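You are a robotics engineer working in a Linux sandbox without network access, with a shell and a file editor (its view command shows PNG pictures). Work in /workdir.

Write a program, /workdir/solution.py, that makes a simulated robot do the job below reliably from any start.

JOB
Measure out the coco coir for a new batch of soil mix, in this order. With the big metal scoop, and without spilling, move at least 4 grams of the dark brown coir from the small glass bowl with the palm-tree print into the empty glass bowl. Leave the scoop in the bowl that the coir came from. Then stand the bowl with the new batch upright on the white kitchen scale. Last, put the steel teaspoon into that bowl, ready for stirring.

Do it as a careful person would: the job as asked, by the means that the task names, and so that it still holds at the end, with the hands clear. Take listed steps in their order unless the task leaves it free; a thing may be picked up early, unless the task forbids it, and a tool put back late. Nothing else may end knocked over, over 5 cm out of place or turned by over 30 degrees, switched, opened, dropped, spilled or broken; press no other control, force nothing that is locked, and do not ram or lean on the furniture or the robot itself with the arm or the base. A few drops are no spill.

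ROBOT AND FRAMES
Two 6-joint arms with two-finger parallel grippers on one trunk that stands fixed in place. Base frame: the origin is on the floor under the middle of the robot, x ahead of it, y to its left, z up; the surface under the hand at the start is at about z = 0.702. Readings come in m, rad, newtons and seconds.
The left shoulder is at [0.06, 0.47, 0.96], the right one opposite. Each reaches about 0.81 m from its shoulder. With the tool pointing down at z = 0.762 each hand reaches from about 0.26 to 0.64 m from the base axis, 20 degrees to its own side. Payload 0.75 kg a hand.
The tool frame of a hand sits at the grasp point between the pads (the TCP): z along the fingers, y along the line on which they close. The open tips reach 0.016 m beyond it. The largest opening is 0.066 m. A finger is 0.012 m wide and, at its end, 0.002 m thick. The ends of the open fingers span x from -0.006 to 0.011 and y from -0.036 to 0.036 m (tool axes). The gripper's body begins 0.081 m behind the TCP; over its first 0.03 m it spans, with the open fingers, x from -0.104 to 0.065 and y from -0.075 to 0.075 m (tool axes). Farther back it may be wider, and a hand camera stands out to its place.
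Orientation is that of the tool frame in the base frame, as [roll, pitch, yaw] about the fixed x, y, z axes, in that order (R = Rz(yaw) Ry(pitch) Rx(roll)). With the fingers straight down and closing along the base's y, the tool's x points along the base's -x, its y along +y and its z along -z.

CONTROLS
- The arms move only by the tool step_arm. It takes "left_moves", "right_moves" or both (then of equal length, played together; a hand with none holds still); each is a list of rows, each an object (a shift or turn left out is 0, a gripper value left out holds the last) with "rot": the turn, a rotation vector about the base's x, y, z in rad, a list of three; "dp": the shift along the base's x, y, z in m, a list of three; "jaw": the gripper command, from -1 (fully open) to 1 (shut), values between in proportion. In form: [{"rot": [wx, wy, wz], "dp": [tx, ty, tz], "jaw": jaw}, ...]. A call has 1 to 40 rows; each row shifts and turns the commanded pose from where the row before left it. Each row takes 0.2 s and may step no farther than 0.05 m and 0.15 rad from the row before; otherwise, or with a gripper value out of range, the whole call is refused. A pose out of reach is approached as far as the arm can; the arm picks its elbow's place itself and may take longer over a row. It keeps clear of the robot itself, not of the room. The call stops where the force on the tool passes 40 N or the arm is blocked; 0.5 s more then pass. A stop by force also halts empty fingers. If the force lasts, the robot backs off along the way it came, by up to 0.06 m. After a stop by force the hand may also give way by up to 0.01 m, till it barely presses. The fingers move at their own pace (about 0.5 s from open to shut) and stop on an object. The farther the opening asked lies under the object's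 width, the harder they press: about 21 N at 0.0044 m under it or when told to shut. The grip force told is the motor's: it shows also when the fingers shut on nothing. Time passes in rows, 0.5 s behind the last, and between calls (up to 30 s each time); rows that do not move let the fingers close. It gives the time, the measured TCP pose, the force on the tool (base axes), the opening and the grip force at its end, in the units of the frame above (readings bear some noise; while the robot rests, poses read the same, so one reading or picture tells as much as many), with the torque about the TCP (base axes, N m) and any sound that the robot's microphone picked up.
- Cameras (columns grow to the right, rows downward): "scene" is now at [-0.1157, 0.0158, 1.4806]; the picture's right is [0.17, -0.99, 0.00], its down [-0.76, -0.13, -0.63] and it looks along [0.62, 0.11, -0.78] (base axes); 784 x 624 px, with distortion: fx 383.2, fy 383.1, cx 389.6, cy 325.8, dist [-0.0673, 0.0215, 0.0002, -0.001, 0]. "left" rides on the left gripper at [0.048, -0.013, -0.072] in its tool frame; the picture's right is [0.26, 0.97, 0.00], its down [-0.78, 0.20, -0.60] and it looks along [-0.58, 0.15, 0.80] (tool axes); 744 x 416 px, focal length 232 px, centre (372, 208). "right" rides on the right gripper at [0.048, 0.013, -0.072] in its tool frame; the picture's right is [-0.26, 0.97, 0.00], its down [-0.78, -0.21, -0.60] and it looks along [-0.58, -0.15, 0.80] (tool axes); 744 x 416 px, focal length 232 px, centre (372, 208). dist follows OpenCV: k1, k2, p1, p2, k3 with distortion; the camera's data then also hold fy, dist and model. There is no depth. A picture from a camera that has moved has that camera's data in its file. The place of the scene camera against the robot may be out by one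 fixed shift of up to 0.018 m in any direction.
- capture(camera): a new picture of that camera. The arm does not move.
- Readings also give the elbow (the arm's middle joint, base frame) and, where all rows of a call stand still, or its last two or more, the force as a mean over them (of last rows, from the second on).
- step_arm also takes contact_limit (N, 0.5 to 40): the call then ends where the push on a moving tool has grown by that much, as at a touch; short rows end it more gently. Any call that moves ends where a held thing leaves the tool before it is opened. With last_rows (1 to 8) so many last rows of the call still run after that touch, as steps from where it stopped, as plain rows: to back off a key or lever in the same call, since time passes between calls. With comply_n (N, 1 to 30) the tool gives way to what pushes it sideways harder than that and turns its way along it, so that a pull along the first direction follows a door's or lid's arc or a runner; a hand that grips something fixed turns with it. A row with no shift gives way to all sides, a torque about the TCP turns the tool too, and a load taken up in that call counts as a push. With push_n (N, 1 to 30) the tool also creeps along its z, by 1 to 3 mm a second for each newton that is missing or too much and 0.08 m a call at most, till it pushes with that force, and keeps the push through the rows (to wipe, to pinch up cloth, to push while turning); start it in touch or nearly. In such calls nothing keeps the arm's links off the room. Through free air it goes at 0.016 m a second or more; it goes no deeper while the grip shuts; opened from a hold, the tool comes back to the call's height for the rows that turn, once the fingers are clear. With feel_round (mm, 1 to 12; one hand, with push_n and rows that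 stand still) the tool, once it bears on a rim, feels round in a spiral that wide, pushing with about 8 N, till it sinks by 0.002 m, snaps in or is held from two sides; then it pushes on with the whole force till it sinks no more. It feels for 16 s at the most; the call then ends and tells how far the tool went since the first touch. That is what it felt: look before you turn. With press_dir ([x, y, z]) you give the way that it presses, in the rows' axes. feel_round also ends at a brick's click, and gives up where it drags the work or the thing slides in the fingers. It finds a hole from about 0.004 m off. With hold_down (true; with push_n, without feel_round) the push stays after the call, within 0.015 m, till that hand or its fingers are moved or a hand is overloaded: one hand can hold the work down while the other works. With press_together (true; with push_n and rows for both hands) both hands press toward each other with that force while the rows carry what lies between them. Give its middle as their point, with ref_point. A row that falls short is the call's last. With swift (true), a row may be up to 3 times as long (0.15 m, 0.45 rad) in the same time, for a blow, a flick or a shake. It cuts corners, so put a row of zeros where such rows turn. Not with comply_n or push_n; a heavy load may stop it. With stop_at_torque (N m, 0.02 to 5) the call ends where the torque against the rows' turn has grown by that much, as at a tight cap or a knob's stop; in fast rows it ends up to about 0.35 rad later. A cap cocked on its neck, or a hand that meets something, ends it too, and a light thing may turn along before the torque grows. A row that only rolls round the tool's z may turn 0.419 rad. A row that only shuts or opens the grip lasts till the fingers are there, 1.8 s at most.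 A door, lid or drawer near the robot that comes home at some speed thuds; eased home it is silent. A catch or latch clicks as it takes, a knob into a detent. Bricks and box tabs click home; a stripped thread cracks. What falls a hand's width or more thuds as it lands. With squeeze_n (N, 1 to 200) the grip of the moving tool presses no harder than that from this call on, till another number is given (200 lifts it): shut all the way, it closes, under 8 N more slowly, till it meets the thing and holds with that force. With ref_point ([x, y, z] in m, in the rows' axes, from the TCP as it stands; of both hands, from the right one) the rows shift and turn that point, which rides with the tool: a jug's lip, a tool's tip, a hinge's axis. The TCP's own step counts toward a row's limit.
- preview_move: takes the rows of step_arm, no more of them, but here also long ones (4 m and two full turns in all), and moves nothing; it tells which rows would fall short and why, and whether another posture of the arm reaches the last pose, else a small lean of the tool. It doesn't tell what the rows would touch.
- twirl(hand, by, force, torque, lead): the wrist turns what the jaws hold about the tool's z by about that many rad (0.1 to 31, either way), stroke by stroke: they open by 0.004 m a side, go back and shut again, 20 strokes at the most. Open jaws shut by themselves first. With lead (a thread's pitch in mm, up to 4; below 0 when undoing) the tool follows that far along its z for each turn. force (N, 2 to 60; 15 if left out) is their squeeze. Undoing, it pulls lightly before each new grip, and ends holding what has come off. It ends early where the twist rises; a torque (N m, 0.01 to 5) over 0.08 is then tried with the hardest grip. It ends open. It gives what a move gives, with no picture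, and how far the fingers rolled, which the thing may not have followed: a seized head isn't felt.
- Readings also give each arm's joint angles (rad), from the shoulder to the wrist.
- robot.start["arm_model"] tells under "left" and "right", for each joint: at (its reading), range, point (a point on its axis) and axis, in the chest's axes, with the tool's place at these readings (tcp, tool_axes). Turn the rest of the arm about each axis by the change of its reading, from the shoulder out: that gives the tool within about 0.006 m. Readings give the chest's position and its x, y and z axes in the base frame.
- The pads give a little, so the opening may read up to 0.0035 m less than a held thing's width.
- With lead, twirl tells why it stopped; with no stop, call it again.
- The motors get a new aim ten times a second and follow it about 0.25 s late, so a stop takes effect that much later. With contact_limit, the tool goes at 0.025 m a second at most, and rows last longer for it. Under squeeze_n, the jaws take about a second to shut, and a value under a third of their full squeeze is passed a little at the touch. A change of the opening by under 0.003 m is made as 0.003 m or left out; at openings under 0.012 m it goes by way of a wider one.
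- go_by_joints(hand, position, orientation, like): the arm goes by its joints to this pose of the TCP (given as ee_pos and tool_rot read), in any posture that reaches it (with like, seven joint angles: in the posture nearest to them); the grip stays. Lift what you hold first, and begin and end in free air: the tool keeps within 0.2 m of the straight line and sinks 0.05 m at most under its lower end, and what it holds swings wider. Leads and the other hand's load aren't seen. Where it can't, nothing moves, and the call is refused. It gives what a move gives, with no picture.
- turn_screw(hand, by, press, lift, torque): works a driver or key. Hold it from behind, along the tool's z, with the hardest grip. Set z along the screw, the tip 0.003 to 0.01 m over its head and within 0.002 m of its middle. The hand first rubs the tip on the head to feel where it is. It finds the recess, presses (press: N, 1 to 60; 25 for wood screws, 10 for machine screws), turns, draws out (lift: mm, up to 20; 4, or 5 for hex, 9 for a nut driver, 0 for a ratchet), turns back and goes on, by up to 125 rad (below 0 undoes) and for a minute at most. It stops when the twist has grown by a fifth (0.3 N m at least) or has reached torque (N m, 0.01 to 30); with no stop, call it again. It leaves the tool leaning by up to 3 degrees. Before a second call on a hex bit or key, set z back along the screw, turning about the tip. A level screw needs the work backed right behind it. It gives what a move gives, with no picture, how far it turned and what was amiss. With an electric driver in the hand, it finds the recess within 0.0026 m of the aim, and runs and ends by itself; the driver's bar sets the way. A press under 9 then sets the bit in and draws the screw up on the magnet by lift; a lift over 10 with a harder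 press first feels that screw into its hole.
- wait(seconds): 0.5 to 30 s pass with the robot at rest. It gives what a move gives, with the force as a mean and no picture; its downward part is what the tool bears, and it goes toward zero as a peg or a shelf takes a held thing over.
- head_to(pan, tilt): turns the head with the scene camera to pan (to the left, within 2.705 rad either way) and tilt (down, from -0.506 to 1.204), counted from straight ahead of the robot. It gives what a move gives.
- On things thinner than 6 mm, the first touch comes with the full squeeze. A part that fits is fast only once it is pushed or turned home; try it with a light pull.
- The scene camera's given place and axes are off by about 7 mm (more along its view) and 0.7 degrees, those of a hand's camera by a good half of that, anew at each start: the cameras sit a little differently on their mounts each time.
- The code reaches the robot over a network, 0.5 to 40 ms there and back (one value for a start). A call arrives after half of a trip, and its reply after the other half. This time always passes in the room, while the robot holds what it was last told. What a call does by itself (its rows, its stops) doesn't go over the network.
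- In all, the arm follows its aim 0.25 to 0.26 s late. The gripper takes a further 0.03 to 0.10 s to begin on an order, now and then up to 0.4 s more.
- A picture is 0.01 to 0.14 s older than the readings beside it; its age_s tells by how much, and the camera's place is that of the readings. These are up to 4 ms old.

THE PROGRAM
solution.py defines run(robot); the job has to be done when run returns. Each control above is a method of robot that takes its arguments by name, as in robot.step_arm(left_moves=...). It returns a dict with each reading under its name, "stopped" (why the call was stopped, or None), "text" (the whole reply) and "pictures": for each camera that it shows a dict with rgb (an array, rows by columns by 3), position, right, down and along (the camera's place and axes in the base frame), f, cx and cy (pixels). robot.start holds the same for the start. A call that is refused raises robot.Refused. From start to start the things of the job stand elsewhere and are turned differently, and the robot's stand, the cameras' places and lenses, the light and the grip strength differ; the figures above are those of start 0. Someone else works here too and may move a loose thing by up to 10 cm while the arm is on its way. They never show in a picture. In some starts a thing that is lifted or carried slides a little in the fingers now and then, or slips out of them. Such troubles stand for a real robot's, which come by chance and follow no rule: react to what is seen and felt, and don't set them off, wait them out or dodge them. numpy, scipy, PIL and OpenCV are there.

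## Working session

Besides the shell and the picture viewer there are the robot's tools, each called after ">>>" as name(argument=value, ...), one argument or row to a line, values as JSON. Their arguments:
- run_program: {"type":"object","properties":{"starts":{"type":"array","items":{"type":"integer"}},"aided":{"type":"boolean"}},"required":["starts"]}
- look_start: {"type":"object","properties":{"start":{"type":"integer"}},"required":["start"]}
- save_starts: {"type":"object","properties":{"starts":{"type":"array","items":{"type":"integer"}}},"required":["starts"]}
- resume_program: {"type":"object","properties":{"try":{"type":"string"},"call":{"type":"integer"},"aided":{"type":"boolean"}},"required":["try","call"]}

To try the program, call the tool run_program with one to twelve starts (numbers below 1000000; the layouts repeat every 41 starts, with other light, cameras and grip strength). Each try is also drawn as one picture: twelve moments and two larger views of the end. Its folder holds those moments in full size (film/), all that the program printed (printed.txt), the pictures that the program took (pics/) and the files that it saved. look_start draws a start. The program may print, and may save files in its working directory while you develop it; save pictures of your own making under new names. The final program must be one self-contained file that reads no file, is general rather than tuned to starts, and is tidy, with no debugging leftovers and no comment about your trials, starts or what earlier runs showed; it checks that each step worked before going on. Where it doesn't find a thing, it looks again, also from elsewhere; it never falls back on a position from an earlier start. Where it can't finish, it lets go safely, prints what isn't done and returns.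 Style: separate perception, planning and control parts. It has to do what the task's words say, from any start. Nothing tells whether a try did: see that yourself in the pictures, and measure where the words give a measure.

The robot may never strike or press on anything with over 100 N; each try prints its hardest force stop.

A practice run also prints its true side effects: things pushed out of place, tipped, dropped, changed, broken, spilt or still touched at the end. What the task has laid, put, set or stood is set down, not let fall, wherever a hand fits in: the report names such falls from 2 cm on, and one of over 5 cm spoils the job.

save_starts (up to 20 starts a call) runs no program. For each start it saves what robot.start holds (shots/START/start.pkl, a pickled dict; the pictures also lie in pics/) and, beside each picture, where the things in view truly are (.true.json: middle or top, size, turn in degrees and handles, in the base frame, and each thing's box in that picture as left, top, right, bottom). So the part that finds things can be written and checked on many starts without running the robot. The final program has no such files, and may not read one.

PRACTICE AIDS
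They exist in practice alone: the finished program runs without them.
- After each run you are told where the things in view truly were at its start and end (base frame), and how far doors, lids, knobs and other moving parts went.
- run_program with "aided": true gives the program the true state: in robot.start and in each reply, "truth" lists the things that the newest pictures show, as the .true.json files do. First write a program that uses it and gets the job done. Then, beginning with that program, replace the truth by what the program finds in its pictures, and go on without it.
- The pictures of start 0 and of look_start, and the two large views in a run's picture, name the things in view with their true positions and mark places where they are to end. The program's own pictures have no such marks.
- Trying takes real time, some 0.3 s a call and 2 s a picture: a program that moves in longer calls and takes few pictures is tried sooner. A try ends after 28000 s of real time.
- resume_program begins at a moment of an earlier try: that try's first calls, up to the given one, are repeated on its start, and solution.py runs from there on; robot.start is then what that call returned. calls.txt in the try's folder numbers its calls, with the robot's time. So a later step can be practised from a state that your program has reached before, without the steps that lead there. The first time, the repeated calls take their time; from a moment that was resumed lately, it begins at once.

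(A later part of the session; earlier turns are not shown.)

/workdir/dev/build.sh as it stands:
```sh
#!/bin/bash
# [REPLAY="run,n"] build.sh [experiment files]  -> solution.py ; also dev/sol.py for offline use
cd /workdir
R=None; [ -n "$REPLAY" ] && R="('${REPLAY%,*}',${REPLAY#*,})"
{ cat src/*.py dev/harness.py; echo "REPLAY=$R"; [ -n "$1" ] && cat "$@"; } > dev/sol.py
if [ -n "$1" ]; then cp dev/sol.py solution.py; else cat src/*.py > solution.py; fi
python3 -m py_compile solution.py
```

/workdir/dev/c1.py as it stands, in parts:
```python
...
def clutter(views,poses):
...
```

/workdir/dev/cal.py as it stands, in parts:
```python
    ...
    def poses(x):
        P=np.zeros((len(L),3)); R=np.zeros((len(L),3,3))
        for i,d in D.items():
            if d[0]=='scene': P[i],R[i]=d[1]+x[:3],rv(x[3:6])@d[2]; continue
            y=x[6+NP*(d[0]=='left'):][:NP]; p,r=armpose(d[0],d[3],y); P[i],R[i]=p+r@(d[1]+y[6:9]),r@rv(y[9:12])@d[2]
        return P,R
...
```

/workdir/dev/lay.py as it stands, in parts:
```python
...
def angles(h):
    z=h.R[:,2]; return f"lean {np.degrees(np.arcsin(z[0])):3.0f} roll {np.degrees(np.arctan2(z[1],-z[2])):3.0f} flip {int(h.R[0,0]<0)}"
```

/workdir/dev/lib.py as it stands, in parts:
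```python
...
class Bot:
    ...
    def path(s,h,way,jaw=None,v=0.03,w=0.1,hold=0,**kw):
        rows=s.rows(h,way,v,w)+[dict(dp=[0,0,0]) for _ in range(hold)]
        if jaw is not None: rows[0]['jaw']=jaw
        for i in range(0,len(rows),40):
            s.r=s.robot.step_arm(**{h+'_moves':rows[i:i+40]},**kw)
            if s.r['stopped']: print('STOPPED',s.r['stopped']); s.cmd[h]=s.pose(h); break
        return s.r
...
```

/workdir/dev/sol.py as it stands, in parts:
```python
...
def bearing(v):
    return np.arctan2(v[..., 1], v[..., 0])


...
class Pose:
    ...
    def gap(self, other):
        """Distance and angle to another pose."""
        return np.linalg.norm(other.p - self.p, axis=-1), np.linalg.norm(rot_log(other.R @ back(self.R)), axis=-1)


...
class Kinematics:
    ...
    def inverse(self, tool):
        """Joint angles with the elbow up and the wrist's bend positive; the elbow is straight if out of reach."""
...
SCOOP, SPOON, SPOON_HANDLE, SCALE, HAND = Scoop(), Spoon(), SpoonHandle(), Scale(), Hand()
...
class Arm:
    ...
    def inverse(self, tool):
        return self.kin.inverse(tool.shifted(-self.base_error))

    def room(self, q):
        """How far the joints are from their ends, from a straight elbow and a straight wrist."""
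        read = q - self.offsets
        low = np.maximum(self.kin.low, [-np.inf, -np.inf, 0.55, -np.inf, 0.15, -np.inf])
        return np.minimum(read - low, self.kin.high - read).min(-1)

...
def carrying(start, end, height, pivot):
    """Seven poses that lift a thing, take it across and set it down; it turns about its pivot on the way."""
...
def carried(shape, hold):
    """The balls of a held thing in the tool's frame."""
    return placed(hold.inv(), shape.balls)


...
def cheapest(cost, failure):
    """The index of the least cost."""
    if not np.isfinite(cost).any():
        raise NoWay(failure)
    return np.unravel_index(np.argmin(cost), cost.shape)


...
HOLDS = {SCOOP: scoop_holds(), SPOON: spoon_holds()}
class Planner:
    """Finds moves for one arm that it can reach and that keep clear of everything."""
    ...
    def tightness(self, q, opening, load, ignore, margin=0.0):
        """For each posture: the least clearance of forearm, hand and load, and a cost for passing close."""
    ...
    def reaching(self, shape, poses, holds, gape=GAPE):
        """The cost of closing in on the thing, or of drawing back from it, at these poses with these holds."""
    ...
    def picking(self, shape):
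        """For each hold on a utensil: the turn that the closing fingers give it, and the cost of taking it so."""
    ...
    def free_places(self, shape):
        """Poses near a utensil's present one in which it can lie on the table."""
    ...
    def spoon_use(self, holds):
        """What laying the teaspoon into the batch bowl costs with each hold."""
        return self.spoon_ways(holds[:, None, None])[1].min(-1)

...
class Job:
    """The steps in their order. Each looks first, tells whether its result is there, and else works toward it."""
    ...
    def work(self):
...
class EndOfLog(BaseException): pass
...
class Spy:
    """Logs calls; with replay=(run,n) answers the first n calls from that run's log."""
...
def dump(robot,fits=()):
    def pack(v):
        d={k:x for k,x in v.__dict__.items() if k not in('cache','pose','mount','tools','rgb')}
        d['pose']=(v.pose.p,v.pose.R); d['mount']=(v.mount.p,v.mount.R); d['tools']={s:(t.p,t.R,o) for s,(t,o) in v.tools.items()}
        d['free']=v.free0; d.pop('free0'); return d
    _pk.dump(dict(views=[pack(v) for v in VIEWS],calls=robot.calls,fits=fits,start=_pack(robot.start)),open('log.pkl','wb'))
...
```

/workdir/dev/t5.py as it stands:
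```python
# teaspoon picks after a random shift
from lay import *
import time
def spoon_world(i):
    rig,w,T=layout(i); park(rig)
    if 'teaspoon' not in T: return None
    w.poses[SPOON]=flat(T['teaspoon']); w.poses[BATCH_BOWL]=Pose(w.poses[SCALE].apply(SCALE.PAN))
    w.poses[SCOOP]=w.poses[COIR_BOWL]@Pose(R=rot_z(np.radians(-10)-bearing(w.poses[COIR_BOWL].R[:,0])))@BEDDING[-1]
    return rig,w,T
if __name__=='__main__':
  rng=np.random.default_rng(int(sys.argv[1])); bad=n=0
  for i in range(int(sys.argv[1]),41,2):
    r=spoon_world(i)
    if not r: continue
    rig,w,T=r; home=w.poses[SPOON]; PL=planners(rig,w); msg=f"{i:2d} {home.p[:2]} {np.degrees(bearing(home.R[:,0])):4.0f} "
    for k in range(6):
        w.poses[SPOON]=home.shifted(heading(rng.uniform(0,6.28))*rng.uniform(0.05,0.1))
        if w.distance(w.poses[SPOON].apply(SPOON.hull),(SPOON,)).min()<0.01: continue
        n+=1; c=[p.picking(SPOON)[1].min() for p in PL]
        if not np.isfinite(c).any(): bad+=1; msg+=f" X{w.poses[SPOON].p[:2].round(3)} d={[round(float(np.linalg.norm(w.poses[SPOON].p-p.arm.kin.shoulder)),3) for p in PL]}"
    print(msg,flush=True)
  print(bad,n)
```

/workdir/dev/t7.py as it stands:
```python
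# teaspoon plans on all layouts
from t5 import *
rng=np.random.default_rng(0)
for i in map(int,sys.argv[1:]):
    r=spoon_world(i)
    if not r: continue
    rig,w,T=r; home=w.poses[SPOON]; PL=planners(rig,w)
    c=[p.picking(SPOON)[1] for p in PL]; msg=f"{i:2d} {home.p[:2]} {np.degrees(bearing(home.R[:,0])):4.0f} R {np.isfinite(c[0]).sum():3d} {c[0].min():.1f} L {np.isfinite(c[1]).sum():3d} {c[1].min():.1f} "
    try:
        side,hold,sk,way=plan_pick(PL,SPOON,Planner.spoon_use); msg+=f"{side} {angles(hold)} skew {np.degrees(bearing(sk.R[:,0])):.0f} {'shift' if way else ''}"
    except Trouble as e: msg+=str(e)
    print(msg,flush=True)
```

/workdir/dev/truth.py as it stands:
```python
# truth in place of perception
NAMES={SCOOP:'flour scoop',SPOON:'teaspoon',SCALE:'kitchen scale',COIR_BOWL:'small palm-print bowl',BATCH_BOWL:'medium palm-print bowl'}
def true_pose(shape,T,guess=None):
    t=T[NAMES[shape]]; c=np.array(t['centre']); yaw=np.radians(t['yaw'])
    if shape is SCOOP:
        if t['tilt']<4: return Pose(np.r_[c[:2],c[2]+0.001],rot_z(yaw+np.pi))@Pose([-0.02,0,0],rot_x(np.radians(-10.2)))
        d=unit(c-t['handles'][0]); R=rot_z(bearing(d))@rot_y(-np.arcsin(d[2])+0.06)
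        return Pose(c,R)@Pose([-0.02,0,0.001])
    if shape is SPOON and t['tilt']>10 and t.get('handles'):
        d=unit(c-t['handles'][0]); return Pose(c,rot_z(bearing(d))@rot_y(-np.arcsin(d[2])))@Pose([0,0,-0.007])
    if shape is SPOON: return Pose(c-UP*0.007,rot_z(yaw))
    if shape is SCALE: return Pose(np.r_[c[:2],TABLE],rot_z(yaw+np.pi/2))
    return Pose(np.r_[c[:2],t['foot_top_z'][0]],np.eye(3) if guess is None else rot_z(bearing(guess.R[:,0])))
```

```bash
cd /workdir && sed -n 120,200p runs/030_start58/out.txt; cat dev/lay.py; grep -n "class Hand" -A60 src/15_shapes.py; grep -n "class Spoon" -A50 src/15_shapes.py
```

```text
   MOVED 292 teaspoon [0.406, 0.042, 0.709] -152.0 -> [0.407, 0.041, 0.709] -152.0 tilt 0
[293 v92 t580] add_spoon
[293 v92 t580] inspect teaspoon
   MOVED 294 flour scoop [0.428, -0.158, 0.789] -179.0 -> [0.428, -0.158, 0.789] -179.0 tilt 36
   #45 locate teaspoon v92-94 [406  43 704] ypr[-151    0    0] ev 0.53/270 other 0.18/238 moved [2 1 0] 1deg 0.3s
   #46 locate batch bowl v92-94 [389 242 720] ypr[-2  0  0] ev 0.41/184 other 0.11/158 moved [1 1 0] 0deg 0.2s
[301 v95 t590] take teaspoon
[301 v95 t590] grasp teaspoon
   #47 locate teaspoon v95-96 [407  44 702] ypr[-151    0    0] ev 0.53/135 other 0.28/113 moved [ 1  1 -2] 0deg 0.2s
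   MOVED 310 teaspoon [0.407, 0.041, 0.709] -152.0 -> [0.407, 0.041, 0.709] -152.0 tilt 1
   -> left open 0.0053 planned [-8  0 17] ypr[  0   0 180] err [-0.486  2.087  3.345]
STOPPED 311 stopped in row 8 (left hand): the held thing left the tool; the commanded pose is now the measured one
   TROUBLE 311 the left arm stopped: stopped in row 8 (left hand): the held thing left the tool; the commanded pose is now the measured one
[314 v97 t610] add_spoon
[314 v97 t610] inspect teaspoon
   #48 locate teaspoon v97-99 [421  48 702] ypr[-151    0    0] ev 0.49/270 other 0.21/217 moved [ 14   1 -69] 1deg 0.2s
   #49 locate batch bowl v97-99 [388 242 720] ypr[-2  0  0] ev 0.49/161 other 0.06/109 moved [-1  1  0] 0deg 0.2s
[322 v100 t618] take teaspoon
[322 v100 t618] grasp teaspoon
   #50 locate teaspoon v100-101 [421  48 702] ypr[-152    0   -1] ev 0.49/131 other 0.29/113 moved [1 0 0] 1deg 0.2s
   MOVED 330 flour scoop [0.428, -0.158, 0.789] -179.0 -> [0.428, -0.158, 0.789] -179.0 tilt 37
   MOVED 331 teaspoon [0.421, 0.045, 0.709] -154.0 -> [0.421, 0.045, 0.709] -154.0 tilt 9
   -> left open 0.0051 planned [-8  0 17] ypr[  0   0 180] err [-0.431  0.804  1.325]
STOPPED 332 stopped in row 11 (left hand): the held thing left the tool; the commanded pose is now the measured one
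   TROUBLE 332 the left arm stopped: stopped in row 11 (left hand): the held thing left the tool; the commanded pose is now the measured one
[333 v102 t636] add_spoon
[333 v102 t636] inspect teaspoon
   #51 locate teaspoon v102-104 [508  79 702] ypr[-167    0    0] ev 0.49/245 other 0.26/218 moved [  87   30 -114] 14deg 0.3s
   #52 locate batch bowl v102-104 [389 242 720] ypr[-2  0  0] ev 0.39/198 other 0.08/203 moved [1 0 0] 0deg 0.2s
[341 v105 t647] take teaspoon
[341 v105 t647] grasp teaspoon
   #53 locate teaspoon v105-106 [508  79 702] ypr[-168    0    0] ev 0.49/158 other 0.29/97 moved [ 0 -1  0] 1deg 0.2s
   MOVED 350 teaspoon [0.508, 0.075, 0.709] -168.0 -> [0.509, 0.075, 0.713] -164.0 tilt 81
   -> left open 0.0019 planned [-8 -1 17] ypr[   0    0 -175] err [0.797 2.245 1.898]
[351 v107 t664] check_hold batch bowl
   held teaspoon open 0.0019 F [ 13. -12.  -4.] hold [-7  1 19] ypr[   0    0 -174] ([0.506, 0.074, 0.822], 85)
   #54 locate batch bowl v107-110 [387 241 720] ypr[-2  0  0] ev 0.37/277 other 0.11/176 moved [-1 -1  0] 0deg 0.3s
[362 v111 t688] check_hold batch bowl
   held teaspoon open 0.0019 F [ 6. -4. -5.] hold [-7  1 19] ypr[   0    0 -174] ([0.365, 0.208, 0.859], 92)
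   #55 locate batch bowl v111-114 [389 242 720] ypr[-2  0  0] ev 0.33/290 other 0.06/220 moved [2 1 0] 0deg 0.3s
[376 v115 t717] release
   MOVED 377 teaspoon [0.368, 0.209, 0.777] 46.0 -> [0.383, 0.227, 0.759] 64.0 tilt 32
[378 v115 t719] add_spoon
[378 v115 t719] inspect teaspoon
   #56 locate teaspoon v115-117 [379 233 752] ypr[68 24 44] ev 0.43/162 other 0.32/162 moved [ 15  22 -23] 41deg 0.3s
   #57 locate batch bowl v115-117 [389 242 720] ypr[-2  0  0] ev 0.44/221 other 0.09/214 moved [0 0 0] 0deg 0.2s
peak MB 405 cpu 86
import sys,json,pickle; sys.path.insert(0,'/workdir/dev')
from sol import *
class Cyl:
    def __init__(s,r,h): s.r=r; s.h=h
    def distance(s,p):
        a=np.hypot(p[...,0],p[...,1])-s.r; b=p[...,2]-s.h
        return np.hypot(np.maximum(a,0),np.maximum(b,0))+np.minimum(np.maximum(a,b),0)
def truth(i):
    T={}
    for c in ['scene','left','right']:
        for t in json.load(open(f'/workdir/shots/{i}/pics/000_{c}.true.json'))['things']: T.setdefault(t['name'],t)
    return T
def flat(t,dyaw=0): return Pose(np.r_[t['centre'][:2],TABLE],rot_z(np.radians(t['yaw']+dyaw)))
class FakeRobot:
    def __init__(s,i): s.start=pickle.load(open(f'/workdir/shots/{i}/start.pkl','rb'))
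def layout(i):
    T=truth(i); rig=Rig(FakeRobot(i)); w=World()
    if not all(n in T for n in('flour scoop','small palm-print bowl','medium palm-print bowl','kitchen scale')): return None
    w.poses[COIR_BOWL]=flat(T['small palm-print bowl'],90); w.poses[BATCH_BOWL]=flat(T['medium palm-print bowl'],90)
    w.poses[SCALE]=flat(T['kitchen scale'],90); w.poses[SCOOP]=flat(T['flour scoop'],180)@Pose([-0.02,0,0.022])
    w.poses[Cyl(0.048,0.085)]=w.poses[COIR_BOWL].shifted([0.035,-0.2,0]); w.poses[Cyl(0.14,0.226)]=w.poses[COIR_BOWL].shifted([0.23,-0.15,0])
    w.poses[Cyl(0.072,0.073)]=w.poses[BATCH_BOWL].shifted([0.24,0.245,0]); w.poses[Cyl(0.114,0.113)]=w.poses[BATCH_BOWL].shifted([0.43,-0.055,0])
    return rig,w,T
def planners(rig,w): return [Planner(rig.arms[a],rig.arms[b],w) for a,b in (SIDES,SIDES[::-1])]
def park(rig):
    r=dict(rig.reading)
    for s,a in rig.arms.items():
        t=a.kin.forward(PARKED); r[s+'_ee_pos']=t.p; r[s+'_tool_rot']=Rotation.from_matrix(t.R).as_euler('xyz')
    rig.reading=r
    for a in rig.arms.values(): a.anchor()
def angles(h):
    z=h.R[:,2]; return f"lean {np.degrees(np.arcsin(z[0])):3.0f} roll {np.degrees(np.arctan2(z[1],-z[2])):3.0f} flip {int(h.R[0,0]<0)}"
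207:class Hand:
208-    """The gripper, in the tool's frame."""
209-
210-    # Along a finger: z, its radius there, and x of the two balls that cover it.
211-    FINGER = np.array([[12, 3, -3, 8], [3, 4.5, -2, 8], [-10, 6.5, -2, 10], [-25, 10, -2, 13],
212-                       [-45, 14, -3, 22], [-65, 18, -3, 22]]) / 1000
213-    BODY = np.r_[block([-0.04, -0.08, -0.14], [0.045, 0.08, -0.078], 0.022),
214-                 block([-0.11, -0.027, -0.13], [-0.03, 0.027, -0.076], 0.018),
215-                 balls([[0.045, 0, -0.088]], 0.026), balls([[0, 0, -0.16], [0, 0, -0.2]], 0.045)]
216-    BULK = np.array([[0, 0, -0.03, 0.05], [0, 0.04, -0.1, 0.06], [0, -0.04, -0.1, 0.06],
217-                     [-0.07, 0, -0.1, 0.05], [0, 0, -0.18, 0.055]])
218-
219-    def wedges(self, opening):
220-        """Corners whose hull covers each finger as the hand's own camera sees it."""
221-        corners = np.array([[x, y + opening / 2, z] for z, front, rear, thick in
222-                            [(0.017, 0.012, -0.007, 0.004), (-0.025, 0.022, -0.013, 0.017), (-0.064, 0.015, -0.02, 0.08)]
223-                            for x in (front, rear) for y in (-0.0005, thick)])
224-        return corners, corners * [1, -1, 1]
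225-
226-    def tips(self, opening):
227-        return np.column_stack(combinations([-0.006, 0.011], np.array([-1, 1]) * (opening / 2 + 0.002), [0.016]))
228-
229-    def fingers(self, opening):
230-        return np.array([[x, side * (opening / 2 + radius), z, radius]
231-                         for side in (1, -1) for z, radius, *across in self.FINGER for x in across])
232-
233-
234-COIR_BOWL = Bowl("coir bowl", 0.072, 0.073)
235-BATCH_BOWL = Bowl("batch bowl", 0.085, 0.081)
236-SCOOP, SPOON, SPOON_HANDLE, SCALE, HAND = Scoop(), Spoon(), SpoonHandle(), Scale(), Hand()
140:class Spoon:
141-    """The teaspoon; its frame lies on the table under its middle, x to its bowl."""
142-
143-    name = "teaspoon"
144-    # Along it: x, half its width, the height of its edge and that of its underside.
145-    STATIONS = np.array([[-70, 1.5, 2, 0], [-65, 4, 2.5, 0.5], [-45, 3.7, 5, 3], [-18, 2.8, 9, 7], [10, 2, 13, 11],
146-                         [23, 2.5, 13, 11], [29, 8, 11, 6], [37, 13, 9.5, 1.5], [47, 14.5, 8.5, 0],
147-                         [58, 12, 8, 1], [66, 7, 8, 4], [70, 1, 8, 7]]) / 1000
148-    MIDDLE = np.array([0.0, 0.0, 0.007])
149-    GRIP = np.array([-0.005, 0.0, 0.01])
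150-    LYING = Pose()
151-    TIP = np.array([0.07, 0.0, 0.007])
152-    FACE = STATIONS[1:-1, :3] * [1, 0, 1]
153-    REACH, CUE, EDGES = 0.08, "grey", {"grey": 1.0}
154-
155-    def __init__(self):
156-        x = np.linspace(-0.07, 0.07, 57)
157-        width, edge, keel = (np.interp(x, self.STATIONS[:, 0], column) for column in self.STATIONS.T[1:])
158-        self.hull = np.r_[np.c_[x, width, edge], np.c_[x, -width, edge], np.c_[x, 0 * x, keel]]
159-        self.balls = balls(self.hull[::4], 0.0)
160-        self.edge = contour(edge_line(self.STATIONS), 90)
161-
162-    def outline(self, eye):
163-        return self.edge
164-
165-    def distance(self, points):
166-        return box_distance(points, [-0.07, -0.012, 0], [0.07, 0.012, 0.013])
167-
168-
169:class SpoonHandle(Spoon):
170-    """What shows of the teaspoon in a bowl: its handle, darker than the ground."""
171-
172-    CUE, EDGES = "dark", {"dark": 1.0, "grey": 1.0}
173-
174-    def outline(self, eye):
175-        return self.edge[:, self.edge[0, :, 0] < 0.02]
176-
177-
178-class Scale:
179-    """The kitchen scale; its frame lies under its middle, x from the display to the pan."""
180-
181-    name = "scale"
182-    HALF = np.array([0.11, 0.085])
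183-    MIDDLE = np.array([0.0, 0.0, 0.018])
184-    PAN = np.array([0.018, 0.0, 0.018])
185-    FACE = np.column_stack(combinations(np.linspace(-0.1, 0.1, 6), np.linspace(-0.075, 0.075, 5), [0.018]))
186-    REACH, CUE, EDGES = 0.145, "grey", {"grey": 1.0}
187-
188-    def __init__(self):
189-        turn = np.radians(np.r_[0:91:30, 90:181:30, 180:271:30, 270:361:30])
190-        middles = np.repeat([[1, 1], [-1, 1], [-1, -1], [1, -1]], 4, 0) * (self.HALF - 0.016)
191-        corners = np.c_[middles, np.full(16, 0.017)] + 0.016 * heading(turn)
192-        self.edge = contour(np.r_[corners, corners[:1]], 100)
193-        self.hull = np.r_[corners, corners * [1, 1, 0]]
194-
195-    def outline(self, eye):
196-        """The upper edge; the lower one where the side faces the eye."""
197-        points, tangents, inward = self.edge
198-        return points - 0.013 * np.outer(((eye - points) * inward).sum(1) < 0, UP), tangents, inward
199-
200-    def covers(self, point):
201-        return (np.abs(point[:2]) < self.HALF).all()
202-
203-    def distance(self, points):
204-        return box_distance(points, [*-self.HALF, 0], [*self.HALF, self.PAN[2]])
205-
206-
207-class Hand:
208-    """The gripper, in the tool's frame."""
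209-
210-    # Along a finger: z, its radius there, and x of the two balls that cover it.
211-    FINGER = np.array([[12, 3, -3, 8], [3, 4.5, -2, 8], [-10, 6.5, -2, 10], [-25, 10, -2, 13],
212-                       [-45, 14, -3, 22], [-65, 18, -3, 22]]) / 1000
213-    BODY = np.r_[block([-0.04, -0.08, -0.14], [0.045, 0.08, -0.078], 0.022),
214-                 block([-0.11, -0.027, -0.13], [-0.03, 0.027, -0.076], 0.018),
215-                 balls([[0.045, 0, -0.088]], 0.026), balls([[0, 0, -0.16], [0, 0, -0.2]], 0.045)]
216-    BULK = np.array([[0, 0, -0.03, 0.05], [0, 0.04, -0.1, 0.06], [0, -0.04, -0.1, 0.06],
217-                     [-0.07, 0, -0.1, 0.05], [0, 0, -0.18, 0.055]])
218-
219-    def wedges(self, opening):
```

```bash
cd /workdir && export OMP_NUM_THREADS=1 OPENBLAS_NUM_THREADS=1 && dev/build.sh dev/truth.py && cd dev && (timeout 550 python3 t7.py $(seq 0 2 40) > /tmp/a.txt & timeout 550 python3 t7.py $(seq 1 2 40) > /tmp/b.txt; wait; sort -n /tmp/a.txt /tmp/b.txt)
```

```text
 0 [0.554 0.096]   19 R   0 inf L 157 1.1 left lean  27 roll   0 flip 1 skew -28 
 1 [ 0.554 -0.057]   84 R  31 2.6 L   0 inf right lean  27 roll  -5 flip 1 skew -28 shift
 2 [0.53 0.1 ]  -90 R   0 inf L   9 2.6 left lean  15 roll -10 flip 0 skew 14 
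 3 [0.606 0.088]  127 R   0 inf L  56 1.4 left lean -36 roll   0 flip 0 skew 14 shift
 4 [0.588 0.11 ] -135 R   0 inf L 107 2.1 left lean  15 roll  10 flip 1 skew 42 
 5 [0.578 0.045]   21 R   6 3.0 L  73 2.1 left lean  36 roll   0 flip 1 skew -28 
 6 [0.531 0.095]  -58 R   0 inf L 129 0.4 left lean  27 roll   0 flip 1 skew 0 
 7 [0.61 0.09] -163 R   0 inf L  66 2.0 left lean -36 roll   0 flip 0 skew -28 shift
 8 [0.493 0.012]  -23 R 100 2.1 L 113 0.7 left lean  27 roll   0 flip 1 skew 0 
 9 [0.603 0.103]  -33 R   0 inf L  91 1.0 left lean  27 roll   0 flip 1 skew 0 
10 [ 0.497 -0.021]  -36 R 180 1.8 L  88 1.0 left lean  27 roll   0 flip 1 skew 0 
11 [0.48 0.05]  -90 R  53 1.7 L  31 2.3 left lean  15 roll  -5 flip 0 skew -14 
12 [0.557 0.107]   57 R   0 inf L 195 1.7 left lean  15 roll  -5 flip 0 skew -28 
13 [0.542 0.059]  -26 R   2 5.3 L 106 0.7 left lean  27 roll   0 flip 1 skew 0 
14 [ 0.552 -0.054] -150 R  78 1.3 L   0 inf right lean -27 roll   0 flip 0 skew 0 shift
15 [0.638 0.153]  103 R   0 inf L  71 1.7 left lean -36 roll   0 flip 0 skew 28 shift
16 [0.579 0.058]  -86 R   0 inf L  63 2.0 left lean  27 roll   5 flip 1 skew 14 
17 [0.606 0.16 ] -176 R   0 inf L  98 1.0 left lean -27 roll   0 flip 0 skew -14 shift
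18 [0.583 0.159]   27 R   0 inf L 144 0.9 left lean  27 roll   0 flip 1 skew -14 
19 [0.566 0.044]  120 R   0 inf L  67 1.3 left lean -27 roll   0 flip 0 skew 14 shift
20 [0.53 0.15]  -90 R   0 inf L  90 1.5 left lean   0 roll   0 flip 0 skew 14 
21 [0.581 0.134]   22 R   0 inf L 147 1.0 left lean  27 roll   0 flip 1 skew -14 
22 [0.622 0.16 ]   56 R   0 inf L 144 2.3 left lean  27 roll  -5 flip 1 skew -42 
23 [0.543 0.098]  -45 R   0 inf L 126 0.5 left lean  27 roll   0 flip 1 skew 0 
24 [0.555 0.108]  -69 R   0 inf L 114 0.9 left lean  15 roll   0 flip 1 skew 14 
25 [ 0.537 -0.013]  134 R  11 4.2 L  44 1.5 left lean -36 roll   0 flip 0 skew 0 shift
26 [ 0.568 -0.024] -118 R  48 1.6 L   3 5.0 right lean -36 roll   0 flip 0 skew -14 shift
27 [0.582 0.085]  144 R   0 inf L  80 1.1 left lean -27 roll   0 flip 0 skew 0 shift
28 [0.582 0.063] -159 R   0 inf L  71 2.0 left lean -36 roll   5 flip 0 skew -28 shift
29 [ 0.58  -0.019] -124 R   2 3.8 L   0 inf the teaspoon can't be picked up where it lies
30 [0.636 0.205]  -29 R   0 inf L 111 0.7 left lean  27 roll   0 flip 1 skew 0 
31 [0.518 0.231]  -97 R   0 inf L  62 1.4 left lean  15 roll  -5 flip 0 skew -14 
32 [0.545 0.161] -159 R   0 inf L 165 0.6 left lean   0 roll   5 flip 0 skew 0 
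33 [0.48 0.15]  -90 R   0 inf L 160 1.0 left lean   0 roll   0 flip 0 skew 14 
34 [0.582 0.116]  -81 R   0 inf L 122 1.0 left lean  27 roll   0 flip 1 skew 14 
35 [0.596 0.162] -158 R   0 inf L 111 1.1 left lean -27 roll   0 flip 0 skew -14 shift
36 [0.53 0.15]  -90 R   0 inf L  90 1.5 left lean   0 roll   0 flip 0 skew 14 
37 [0.54  0.049]  -59 R   0 inf L 105 0.8 left lean  27 roll   0 flip 1 skew 0 
38 [0.597 0.036]  104 R   0 inf L  26 2.6 left lean -36 roll  -5 flip 0 skew 14 shift
39 [0.568 0.065] -133 R   0 inf L  81 2.6 left lean  27 roll   5 flip 1 skew 56 
40 [0.54  0.096]  178 R   0 inf L 113 0.8 left lean -27 roll   0 flip 0 skew 0 shift
```

```bash
cd /workdir && cat dev/harness.py dev/truth.py dev/trace.py dev/t6.py dev/w11.py; ls runs/030_start58
```

```text
# ---------------- dev harness ----------------
import pickle as _pk, time as _time, os as _os, sys as _sys, traceback as _tb
np.set_printoptions(suppress=True,precision=3,linewidth=200)
_F=open('out.txt','w') if __name__!='sol' else _sys.stdout
def P(*a): print(*a,file=_F,flush=True)
class EndOfLog(BaseException): pass
def _pack(r):
    r=dict(r)
    if r.get('pictures'): r['pictures']={k:dict(p,rgb=cv2.imencode('.png',p['rgb'],[16,1])[1]) for k,p in r['pictures'].items()}
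    return r
def _unpack(r):
    r=dict(r)
    if r.get('pictures'): r['pictures']={k:dict(p,rgb=cv2.imdecode(p['rgb'],1)) for k,p in r['pictures'].items()}
    return r
def _flat(x):
    if isinstance(x,dict): return [v for k in sorted(x) for v in _flat(x[k])]
    if isinstance(x,(list,tuple,np.ndarray)): return [v for e in x for v in _flat(e)]
    return [float(x)] if isinstance(x,(int,float)) else [hash(x)%7]
class Spy:
    """Logs calls; with replay=(run,n) answers the first n calls from that run's log."""
    def __init__(s,robot,replay=None):
        s._r=robot; s.calls=[]; s.truth={}; s.n=0; s.queue=[]; s.warned=False
        s.Refused=robot.Refused if robot else type('Refused',(Exception,),{})
        if replay:
            D=_pk.load(open(f'/workdir/runs/{replay[0]}/log.pkl','rb')); s.start=_unpack(D['start']); s.queue=D['calls'][:replay[1]]
        else: s.start=robot.start
        s._take(s.start)
    def _take(s,r):
        for t in r.get('truth') or []: s.truth[t['name']]=t
    def __getattr__(s,name):
        def g(**kw):
            if s.queue:
                n0,kw0,p=s.queue.pop(0)
                if n0!=name: raise EndOfLog(f'diverged at {s.n+1}: {n0} vs {name}')
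                a,b=_flat(kw0),_flat(kw)
                if not s.warned and (len(a)!=len(b) or np.abs(np.array(a)-b).max()>2e-4): P('replay: other arguments at call',s.n+1); s.warned=True
                r=_unpack(p)
            elif s._r is None: raise EndOfLog('end of log')
            else:
                r=getattr(s._r,name)(**kw); p=_pack(r)
            s._take(r); s.n+=1; s.calls.append((name,kw,p))
            if r.get('stopped'): P('STOPPED',s.n,r['stopped'])
            return r
        return g
VIEWS=[]
_look=Rig.look
def _spy_look(self,name,*a,**k):
    v=_look(self,name,*a,**k); v.n=self.robot.n; v.free0=np.packbits(v.free>0.5); v.truth=dict(self.robot.truth); v.tools={s:(a.pose(),a.opening()) for s,a in self.arms.items()}; VIEWS.append(v)
    if len(VIEWS)>26: VIEWS[-27].rgb=VIEWS[-27].free=None
    return v
Rig.look=_spy_look
def dump(robot,fits=()):
    def pack(v):
        d={k:x for k,x in v.__dict__.items() if k not in('cache','pose','mount','tools','rgb')}
        d['pose']=(v.pose.p,v.pose.R); d['mount']=(v.mount.p,v.mount.R); d['tools']={s:(t.p,t.R,o) for s,(t,o) in v.tools.items()}
        d['free']=v.free0; d.pop('free0'); return d
    _pk.dump(dict(views=[pack(v) for v in VIEWS],calls=robot.calls,fits=fits,start=_pack(robot.start)),open('log.pkl','wb'))
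def load(run):
    D=_pk.load(open(f'/workdir/runs/{run}/log.pkl','rb')); out=[]
    for d in D['views']:
        v=View.__new__(View); v.__dict__.update(d); v.pose=Pose(*d['pose']); v.mount=Pose(*d['mount']); v.cache={}
        v.rgb=cv2.imdecode(d['rgb'] if 'rgb' in d else D['calls'][d['n']-1][2]['pictures'][d['name']]['rgb'],1)
        v.free=np.unpackbits(d['free'])[:v.rgb[...,0].size].reshape(v.rgb.shape[:2]).astype(np.float32)
        v.tools={s:(Pose(t[0],t[1]),t[2]) for s,t in d['tools'].items()}; out.append(v)
    return out,D
# truth in place of perception
NAMES={SCOOP:'flour scoop',SPOON:'teaspoon',SCALE:'kitchen scale',COIR_BOWL:'small palm-print bowl',BATCH_BOWL:'medium palm-print bowl'}
def true_pose(shape,T,guess=None):
    t=T[NAMES[shape]]; c=np.array(t['centre']); yaw=np.radians(t['yaw'])
    if shape is SCOOP:
        if t['tilt']<4: return Pose(np.r_[c[:2],c[2]+0.001],rot_z(yaw+np.pi))@Pose([-0.02,0,0],rot_x(np.radians(-10.2)))
        d=unit(c-t['handles'][0]); R=rot_z(bearing(d))@rot_y(-np.arcsin(d[2])+0.06)
        return Pose(c,R)@Pose([-0.02,0,0.001])
    if shape is SPOON and t['tilt']>10 and t.get('handles'):
        d=unit(c-t['handles'][0]); return Pose(c,rot_z(bearing(d))@rot_y(-np.arcsin(d[2])))@Pose([0,0,-0.007])
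    if shape is SPOON: return Pose(c-UP*0.007,rot_z(yaw))
    if shape is SCALE: return Pose(np.r_[c[:2],TABLE],rot_z(yaw+np.pi/2))
    return Pose(np.r_[c[:2],t['foot_top_z'][0]],np.eye(3) if guess is None else rot_z(bearing(guess.R[:,0])))
# logging around the job
def _fmt(T): return 'None' if T is None else f"{np.round(T.p*1000).astype(int)} ypr{np.round(Rotation.from_matrix(T.R).as_euler('ZYX',degrees=True)).astype(int)}"
def _traced(cls,name,after=None):
    f=getattr(cls,name)
    def g(self,*a,**k):
        rob=self.rig.robot; sh=[x.name for x in a if hasattr(x,'name')]
        P(f"[{rob.n} v{len(VIEWS)} t{self.rig.reading['clock']:.0f}]",name,*sh)
        r=f(self,*a,**k)
        if after: after(self,r,*a)
        return r
    setattr(cls,name,g)
def _held(job,r,w,*a):
    t=job.rig.robot.truth.get(NAMES[w.held]); P('   held',w.held.name,'open',round(w.arm.opening(),4),'F',np.round(w.arm.read('contact_force'),0),'hold',_fmt(w.hold),(t['centre'],t['tilt']) if t else '')
for _n in ('survey','inspect','take','move_load','fill','leave_scoop','weigh','add_spoon'): _traced(Job,_n)
_traced(Job,'grams_in_batch',lambda job,r:(P('   grams',r),print(f'g={r:.1f}',end=' ')))
_attempt=Job.attempt
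def _att(s,a):
    r=_attempt(s,a)
    if isinstance(r,Exception): P('   TROUBLE',s.rig.robot.n,r); print('T:',s.rig.robot.n,str(r)[:70])
    return r
Job.attempt=_att
_traced(Job,'grasp',lambda job,r,w,sh,hold,*a:P('   ->',w.arm.side,'open',w.arm.opening(),'planned',_fmt(hold),'err',(w.hold.p-hold.p)*1000)); _traced(Job,'check_hold',_held); _traced(Worker,'release')
FITS=[]; _refine=refine; _last=[]
def refine(*a,**k):
    r=_refine(*a,**k); _last.append(r); return r
def _logged(name):
    f=globals()[name]
    def g(shape,*a):
        _last.clear(); views=a[-1]; before=a[0].get(shape) if isinstance(a[0],dict) else a[0]; t0=_time.process_time()
        args=[{s.name:(T.p,T.R) for s,T in x.items()} if isinstance(x,dict) else (x.p,x.R) for x in a[:-1]]
        r=f(shape,*a); ids=[VIEWS.index(v) for v in views]
        FITS.append((name,shape.name,args,ids,None if r is None else (r.p,r.R)))
        own=[e for p,e in _last if r is not None and np.linalg.norm(p.p-r.p)<1e-9]; far=[e for p,e in _last if len(e) and (r is None or np.linalg.norm(p.apply(shape.MIDDLE)-r.apply(shape.MIDDLE))>0.03)]
        ev=lambda es:(lambda e:f'{e.mean():.2f}/{len(e)}')(max(es,key=lambda e:(e-0.15).sum())) if es else '-'
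        mv='' if r is None or before is None else f"moved {np.round((r.apply(shape.MIDDLE)-before.apply(shape.MIDDLE))*1000).astype(int)} {np.degrees(before.gap(r)[1]):.0f}deg"
        P(f'   #{len(FITS)-1} {name} {shape.name} v{ids[0]}-{ids[-1]} {_fmt(r)} ev {ev(own)} other {ev(far)} {mv} {_time.process_time()-t0:.1f}s')
        return r
    globals()[name]=g
for _n in ('find','locate','in_hand'): _logged(_n)
_take0=Spy._take
def _take(s,r):
    for t in r.get('truth') or []:
        o=s.truth.get(t['name'])
        if o and 'centre' in t and 'button' not in t['name'] and 'tumbler' not in t['name'] and (np.abs(np.array(o['centre'])-t['centre']).max()>0.003 or o.get('tilt')!=t.get('tilt')) and not any(w.held and NAMES[w.held]==t['name'] for w in (JOB[0].workers if JOB else [])):
            P('   MOVED',s.n+1,t['name'],o['centre'],o['yaw'],'->',t['centre'],t['yaw'],'tilt',t['tilt'])
    _take0(s,r)
Spy._take=_take
JOB=[]; _init=Job.__init__
def _job_init(s,robot): _init(s,robot); JOB[:]=[s]
Job.__init__=_job_init
_run=run
def run(robot):
    robot=Spy(robot,REPLAY)
    try: _run(robot)
    except Exception: P(_tb.format_exc()); print(_tb.format_exc()[-400:])
    finally:
        import resource; P('peak MB',resource.getrusage(resource.RUSAGE_SELF).ru_maxrss//1024,'cpu',round(_time.process_time())); dump(robot,FITS)
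def _read_scale(job):
    w=job.left; S=job.poses[SCALE]; pts=S.apply([[-0.1,-0.03,0.018],[-0.07,0.05,0.018],[-0.1,0.05,0.018],[-0.07,-0.03,0.018]])
    try:
        w.travel(w.plan.view(pts,0.2,toward=S.R[:,0]*0.9-UP)[1]); v=w.look()
    except Trouble: return
    a,b=np.meshgrid(np.arange(0.1,-0.12,-0.0007),np.arange(0.09,-0.09,-0.0007),indexing='ij')
    cv2.imwrite('display.png',v.sample(v.rgb,S.apply(np.stack([a,b,0*a+0.018],-1)))[...,::-1])
_weigh=Job.weigh
def _weigh2(job):
    r=_weigh(job)
    if r is True: _read_scale(job)
    return r
Job.weigh=_weigh2
from t5 import *
rig,w,T=spoon_world(12); w.poses[SPOON]=Pose([0.624,0.036,TABLE],rot_z(np.radians(62))); PL=planners(rig,w)
x,lean,roll,flip=combinations([-0.055,-0.035,-0.008,0.012,0.045],np.radians([-68,-60,-52,-44,-36,-27,27,36,44,52,60,68]),np.radians([-20,-10,0,10,20]),[False,True])
holds=hold_across(np.c_[x,0*x,0.005+0*x],lean,roll,flip)@Pose([0,0,-0.012]); holds=holds.shifted(np.outer(0.001-holds.apply(HAND.tips(0.006))[...,2].min(-1),UP))
pivots=holds.apply([0,0,0.012])*[1,0,0]
for p in PL:
  for sk in range(-70,71,14):
    askew=Pose(pivots,rot_z(np.radians(sk)))@Pose(-pivots); gape=gape_for(askew[0])
    tools=w.poses[SPOON]@askew@holds; c=p.reaching(SPOON,w.poses[SPOON]@askew,holds,gape)
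    room=p.arm.room(p.arm.inverse(closing_in(SPOON,tools,gape))).min(-1)
    ok=np.isfinite(c); print(p.arm.side,sk,'reach',(room>0.04).sum(),'free',ok.sum(),[(x[k],round(np.degrees(lean[k])),round(np.degrees(roll[k])),round(c[k],1)) for k in np.argsort(c)[:4] if ok[k]])
print()
p=PL[0]
for sk in (-42,-28,-14,0):
    askew=Pose(pivots,rot_z(np.radians(sk)))@Pose(-pivots); gape=gape_for(askew[0]); tools=w.poses[SPOON]@askew@holds
    C=closing_in(SPOON,tools,gape); q=p.arm.inverse(C); room=p.arm.room(q).min(-1)
    for k in np.nonzero(room>-0.2)[0]:
        cl=p.tightness(q[k],gape,None,(SPOON,p.other))[0].min()
        if cl>-0.03 and room[k]>-0.1: print(sk,x[k],round(np.degrees(lean[k])),round(np.degrees(roll[k])),flip[k],'room',room[k].round(2),'clear',cl.round(3),'short',np.linalg.norm(tools.p[k]-C.p[k,-1]).round(3),q[k,-1].round(2))
# re-run in_hand on logged fits; print differences
import sys; sys.path.insert(0,'/workdir/dev')
from w9 import *; import sol,time
for run in sys.argv[1:]:
    D=pickle.load(open(f'/workdir/runs/{run}/log.pkl','rb')); s=run+' '; nn=0
    for k,(name,sh,args,ids,res) in enumerate(D['fits']):
        if name!='in_hand' or nn>1: continue
        nn+=res is None
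        _,_,_,V,_=getfit(run,k); shape=SCOOP if sh=='scoop' else BATCH_BOWL
        r=in_hand(shape,Pose(*args[0]),Pose(*args[1]),V)
        s+=' '+('None' if r is None else 'new' if res is None else f'{np.degrees(r.gap(Pose(*res))[1]):.0f}')
    print(s,flush=True)
calls.txt
display.png
film
film.png
log.pkl
out.txt
pics
printed.txt
solution.py
```

```bash
cd /workdir/dev && cat > t8.py <<'EOF'
# replay a run offline up to call n, keep the job
import sys; sys.path.insert(0,'/workdir/dev')
from sol import *
import sol
def replay(run,n):
    r=Spy(None,(run,n)); job=Job(r)
    try: job.work()
    except EndOfLog as e: print(e)
    return job
if __name__=='__main__':
    job=replay(sys.argv[1],int(sys.argv[2]))
    import pickle
    state=dict(poses={s.name:(T.p,T.R) for s,T in job.poses.items()},clutter=job.world.clutter.__dict__,reading={k:v for k,v in job.rig.reading.items() if k!='pictures'},
      arms={s:dict(offsets=a.offsets,base_error=a.base_error,goal=a.goal,mount_error=a.mount_error) for s,a in job.rig.arms.items()},holds={w.arm.side:(w.held.name,w.hold.p,w.hold.R) for w in job.workers if w.held})
    pickle.dump(state,open(f'/tmp/state_{sys.argv[1]}_{sys.argv[2]}.pkl','wb'))
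EOF
export OMP_NUM_THREADS=1 OPENBLAS_NUM_THREADS=1; time python3 t8.py 030_start58 240; grep -n "class Clutter" -A32 ../src/40_perception.py
```

```text
replay: other arguments at call 231
diverged at 237: step_arm vs capture
304:class Clutter:
305-    """The room that other things take up: what no view sees through to the bare table, and leaves."""
306-
307-    GRID, HEIGHTS = Grid(0.2, 0.84, -0.62, 0.48, 0.01), np.arange(0.015, 0.32, 0.01)
308-
309-    def __init__(self, poses, views):
310-        points = np.stack([self.GRID.points(TABLE + height) for height in self.HEIGHTS], 2)
311-        taken, bare, green = np.zeros((3,) + points.shape[:-1])
312-        for view in views:
313-            known = sum(view.silhouette(pose.apply(np.r_[shape.hull, shape.outline(UP)[0]])) for shape, pose in poses.items())
314-            seen, wood = view.shows(points), view.sample(self.wood(view), points) > 0.5
315-            bare += seen & wood
316-            taken += seen & ~wood & (view.sample(known, points) < 0.5)
317-            green += seen & (view.sample(channel(view, "leaf"), points) > 0.2)
318-        standing = np.logical_and.accumulate((taken >= 2) & (taken >= 3 * bare), 2)
319-        leaves = (green >= 4) & (green > 0.6 * taken) & (bare == 0)
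320-        solid = ndimage.binary_opening(standing | leaves, np.ones((2, 2, 1)))
321-        # Glass stands higher than what it holds.
322-        solid |= solid[..., 2:3] & (self.HEIGHTS < 0.08)
323-        self.clearance = ndimage.distance_transform_edt(~solid) * self.GRID.cell if solid.any() else np.ones(solid.shape)
324-
325-    @staticmethod
326-    def wood(view):
327-        red, green, blue = cv2.split(np.log(cv2.GaussianBlur(view.rgb.astype(np.float32), (0, 0), 1.0) + 2))
328-        rough = cv2.GaussianBlur(np.abs(red - cv2.GaussianBlur(red, (0, 0), 3)), (0, 0), 1.5)
329-        brown = (np.abs(red - green - 0.375) < 0.275) & (green - blue > 0.18) & (red > np.log(40))
330-        return (brown & (rough < 0.05)).astype(np.float32)
331-
332-    def distance(self, points):
333-        cells = (points - [*self.GRID.origin, TABLE + self.HEIGHTS[0]]) / self.GRID.cell
334-        index = np.clip(np.round(cells), 0, np.array(self.clearance.shape) - 1).astype(int)
335-        beyond = np.linalg.norm(cells - index, axis=-1) * self.GRID.cell
336-        return np.hypot(self.clearance[tuple(np.moveaxis(index, -1, 0))], beyond) - 0.007
real	0m49.335s
user	0m47.800s
sys	0m1.201s
```

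```bash
cd /workdir && dev/build.sh dev/truth.py dev/trace.py && cd dev && export OMP_NUM_THREADS=1 OPENBLAS_NUM_THREADS=1; cat > t9.py <<'EOF'
from t8 import *
import sol
def boom(planners,shape,use_of):
    if shape is SPOON: raise EndOfLog('pick')
    return _pp(planners,shape,use_of)
_pp=sol.plan_pick; sol.plan_pick=boom
job=replay('030_start58',240)
PL=[w.plan for w in job.workers]; shape=SPOON; holds,awkward,_=HOLDS[shape]
uses=np.array([Planner.spoon_use(p,holds)+awkward for p in PL]); print('uses',uses.min(1),np.isfinite(uses).sum(1))
user=cheapest(uses,'')[0]
for p,use in zip(PL,uses):
    askew,reach=p.picking(shape); print(p.arm.side,np.isfinite(reach).sum(),reach.min(),(reach+use).min())
places,later=PL[user].free_places(shape),np.argsort(uses[user])[:8]; print(places.shape)
worth=(PL[user].reaching(shape,places[:,None],holds[later])+uses[user,later]).min(-1); print(np.isfinite(worth).sum(),worth.min())
distance, angle = job.poses[shape].gap(places); worth=worth+1.5*distance+0.1*angle
self=PL[1]
askew, reach = self.picking(shape)
first = np.argsort(reach)[:8]
holds, askew, reach = HOLDS[shape][0][first], askew[first], reach[first]
for k in range(8): print(angles(holds[k]) if 0 else '',holds.p[k],np.degrees(np.arcsin(holds.R[k,0,2])).round(),np.degrees(bearing(askew.R[k,:,0])).round(),reach[k])
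leaving = self.reaching(shape, places, holds[:, None]); print('leaving',np.isfinite(leaving).sum(1))
best = np.argsort(worth + 0.3 * leaving.min(0))[:60]; print(np.isfinite(worth+leaving.min(0)).sum())
heights = np.array([0.012, 0.04, 0.1])
ways = carrying((self.world.poses[shape] @ askew)[:, None, None], places[best][:, None], heights, shape.GRIP)
for k in range(8):
    tools=ways[k]@holds[k]; q=self.arm.inverse(tools); room=self.arm.room(q); cl=self.tightness(q,0.018,carried(shape,holds[k]),(shape,self.other))[0]
    print(k,'room ok',(room.min(-1)>0.04).sum(),'clear',np.round(cl.max((0,1))*1000,1),'both',((room.min(-1)>0.04)&(cl.min(-1)>0)).sum())
EOF
python3 t9.py 2>&1 | grep -v "^\[\|^   #\|^   held\|MOVED\|->" 
```

```text
   grams 5.839899999999999
g=5.8 [143 v44 t305] leave_scoop
pick
uses [ inf 0.06] [  0 165]
right 0 inf inf
left 95 1.0712100572835324 inf
(969,)
212 0.3808625503105104
 [-0.001  0.     0.02 ] -36.0 -14.0 1.0712100572835324
 [-0.003 -0.001  0.021] -27.0 0.0 1.155913926013697
 [-0.003  0.     0.02 ] -27.0 -14.0 1.1917838398627956
 [0.017 0.    0.02 ] -27.0 -14.0 1.252033332520981
 [-0.001  0.001  0.021] -36.0 -14.0 1.2935428524231525
 [ 0.017 -0.001  0.021] -27.0 -14.0 1.3372086950144213
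 [-0.001 -0.001  0.021] -36.0 -14.0 1.382899673488526
 [-0.003 -0.002  0.021] -27.0 0.0 1.385867917187833
leaving [120 141 135 134 125 142 129 139]
28
0 room ok 42 clear [ -0.5  56.7  91.1 100.  100.1  99.8  19.3] both 0
1 room ok 66 clear [ -0.3  76.5  99.9 100.   99.4  98.   16.9] both 0
2 room ok 60 clear [-0.5 72.3 99.8 99.9 99.4 97.9 17.3] both 0
3 room ok 57 clear [ -0.5  61.7  97.5  99.9 100.1  98.9  16.1] both 0
4 room ok 44 clear [ -0.5  57.4  97.5 100.  100.1  99.8  18.3] both 0
5 room ok 60 clear [ -0.5  61.4  98.4  99.9 100.1  99.1  17.2] both 0
6 room ok 56 clear [ -0.5  56.   96.2 100.  100.1  99.8  18.3] both 0
7 room ok 66 clear [ -0.3  74.4  99.5 100.1  99.7  98.3  16.9] both 0
```

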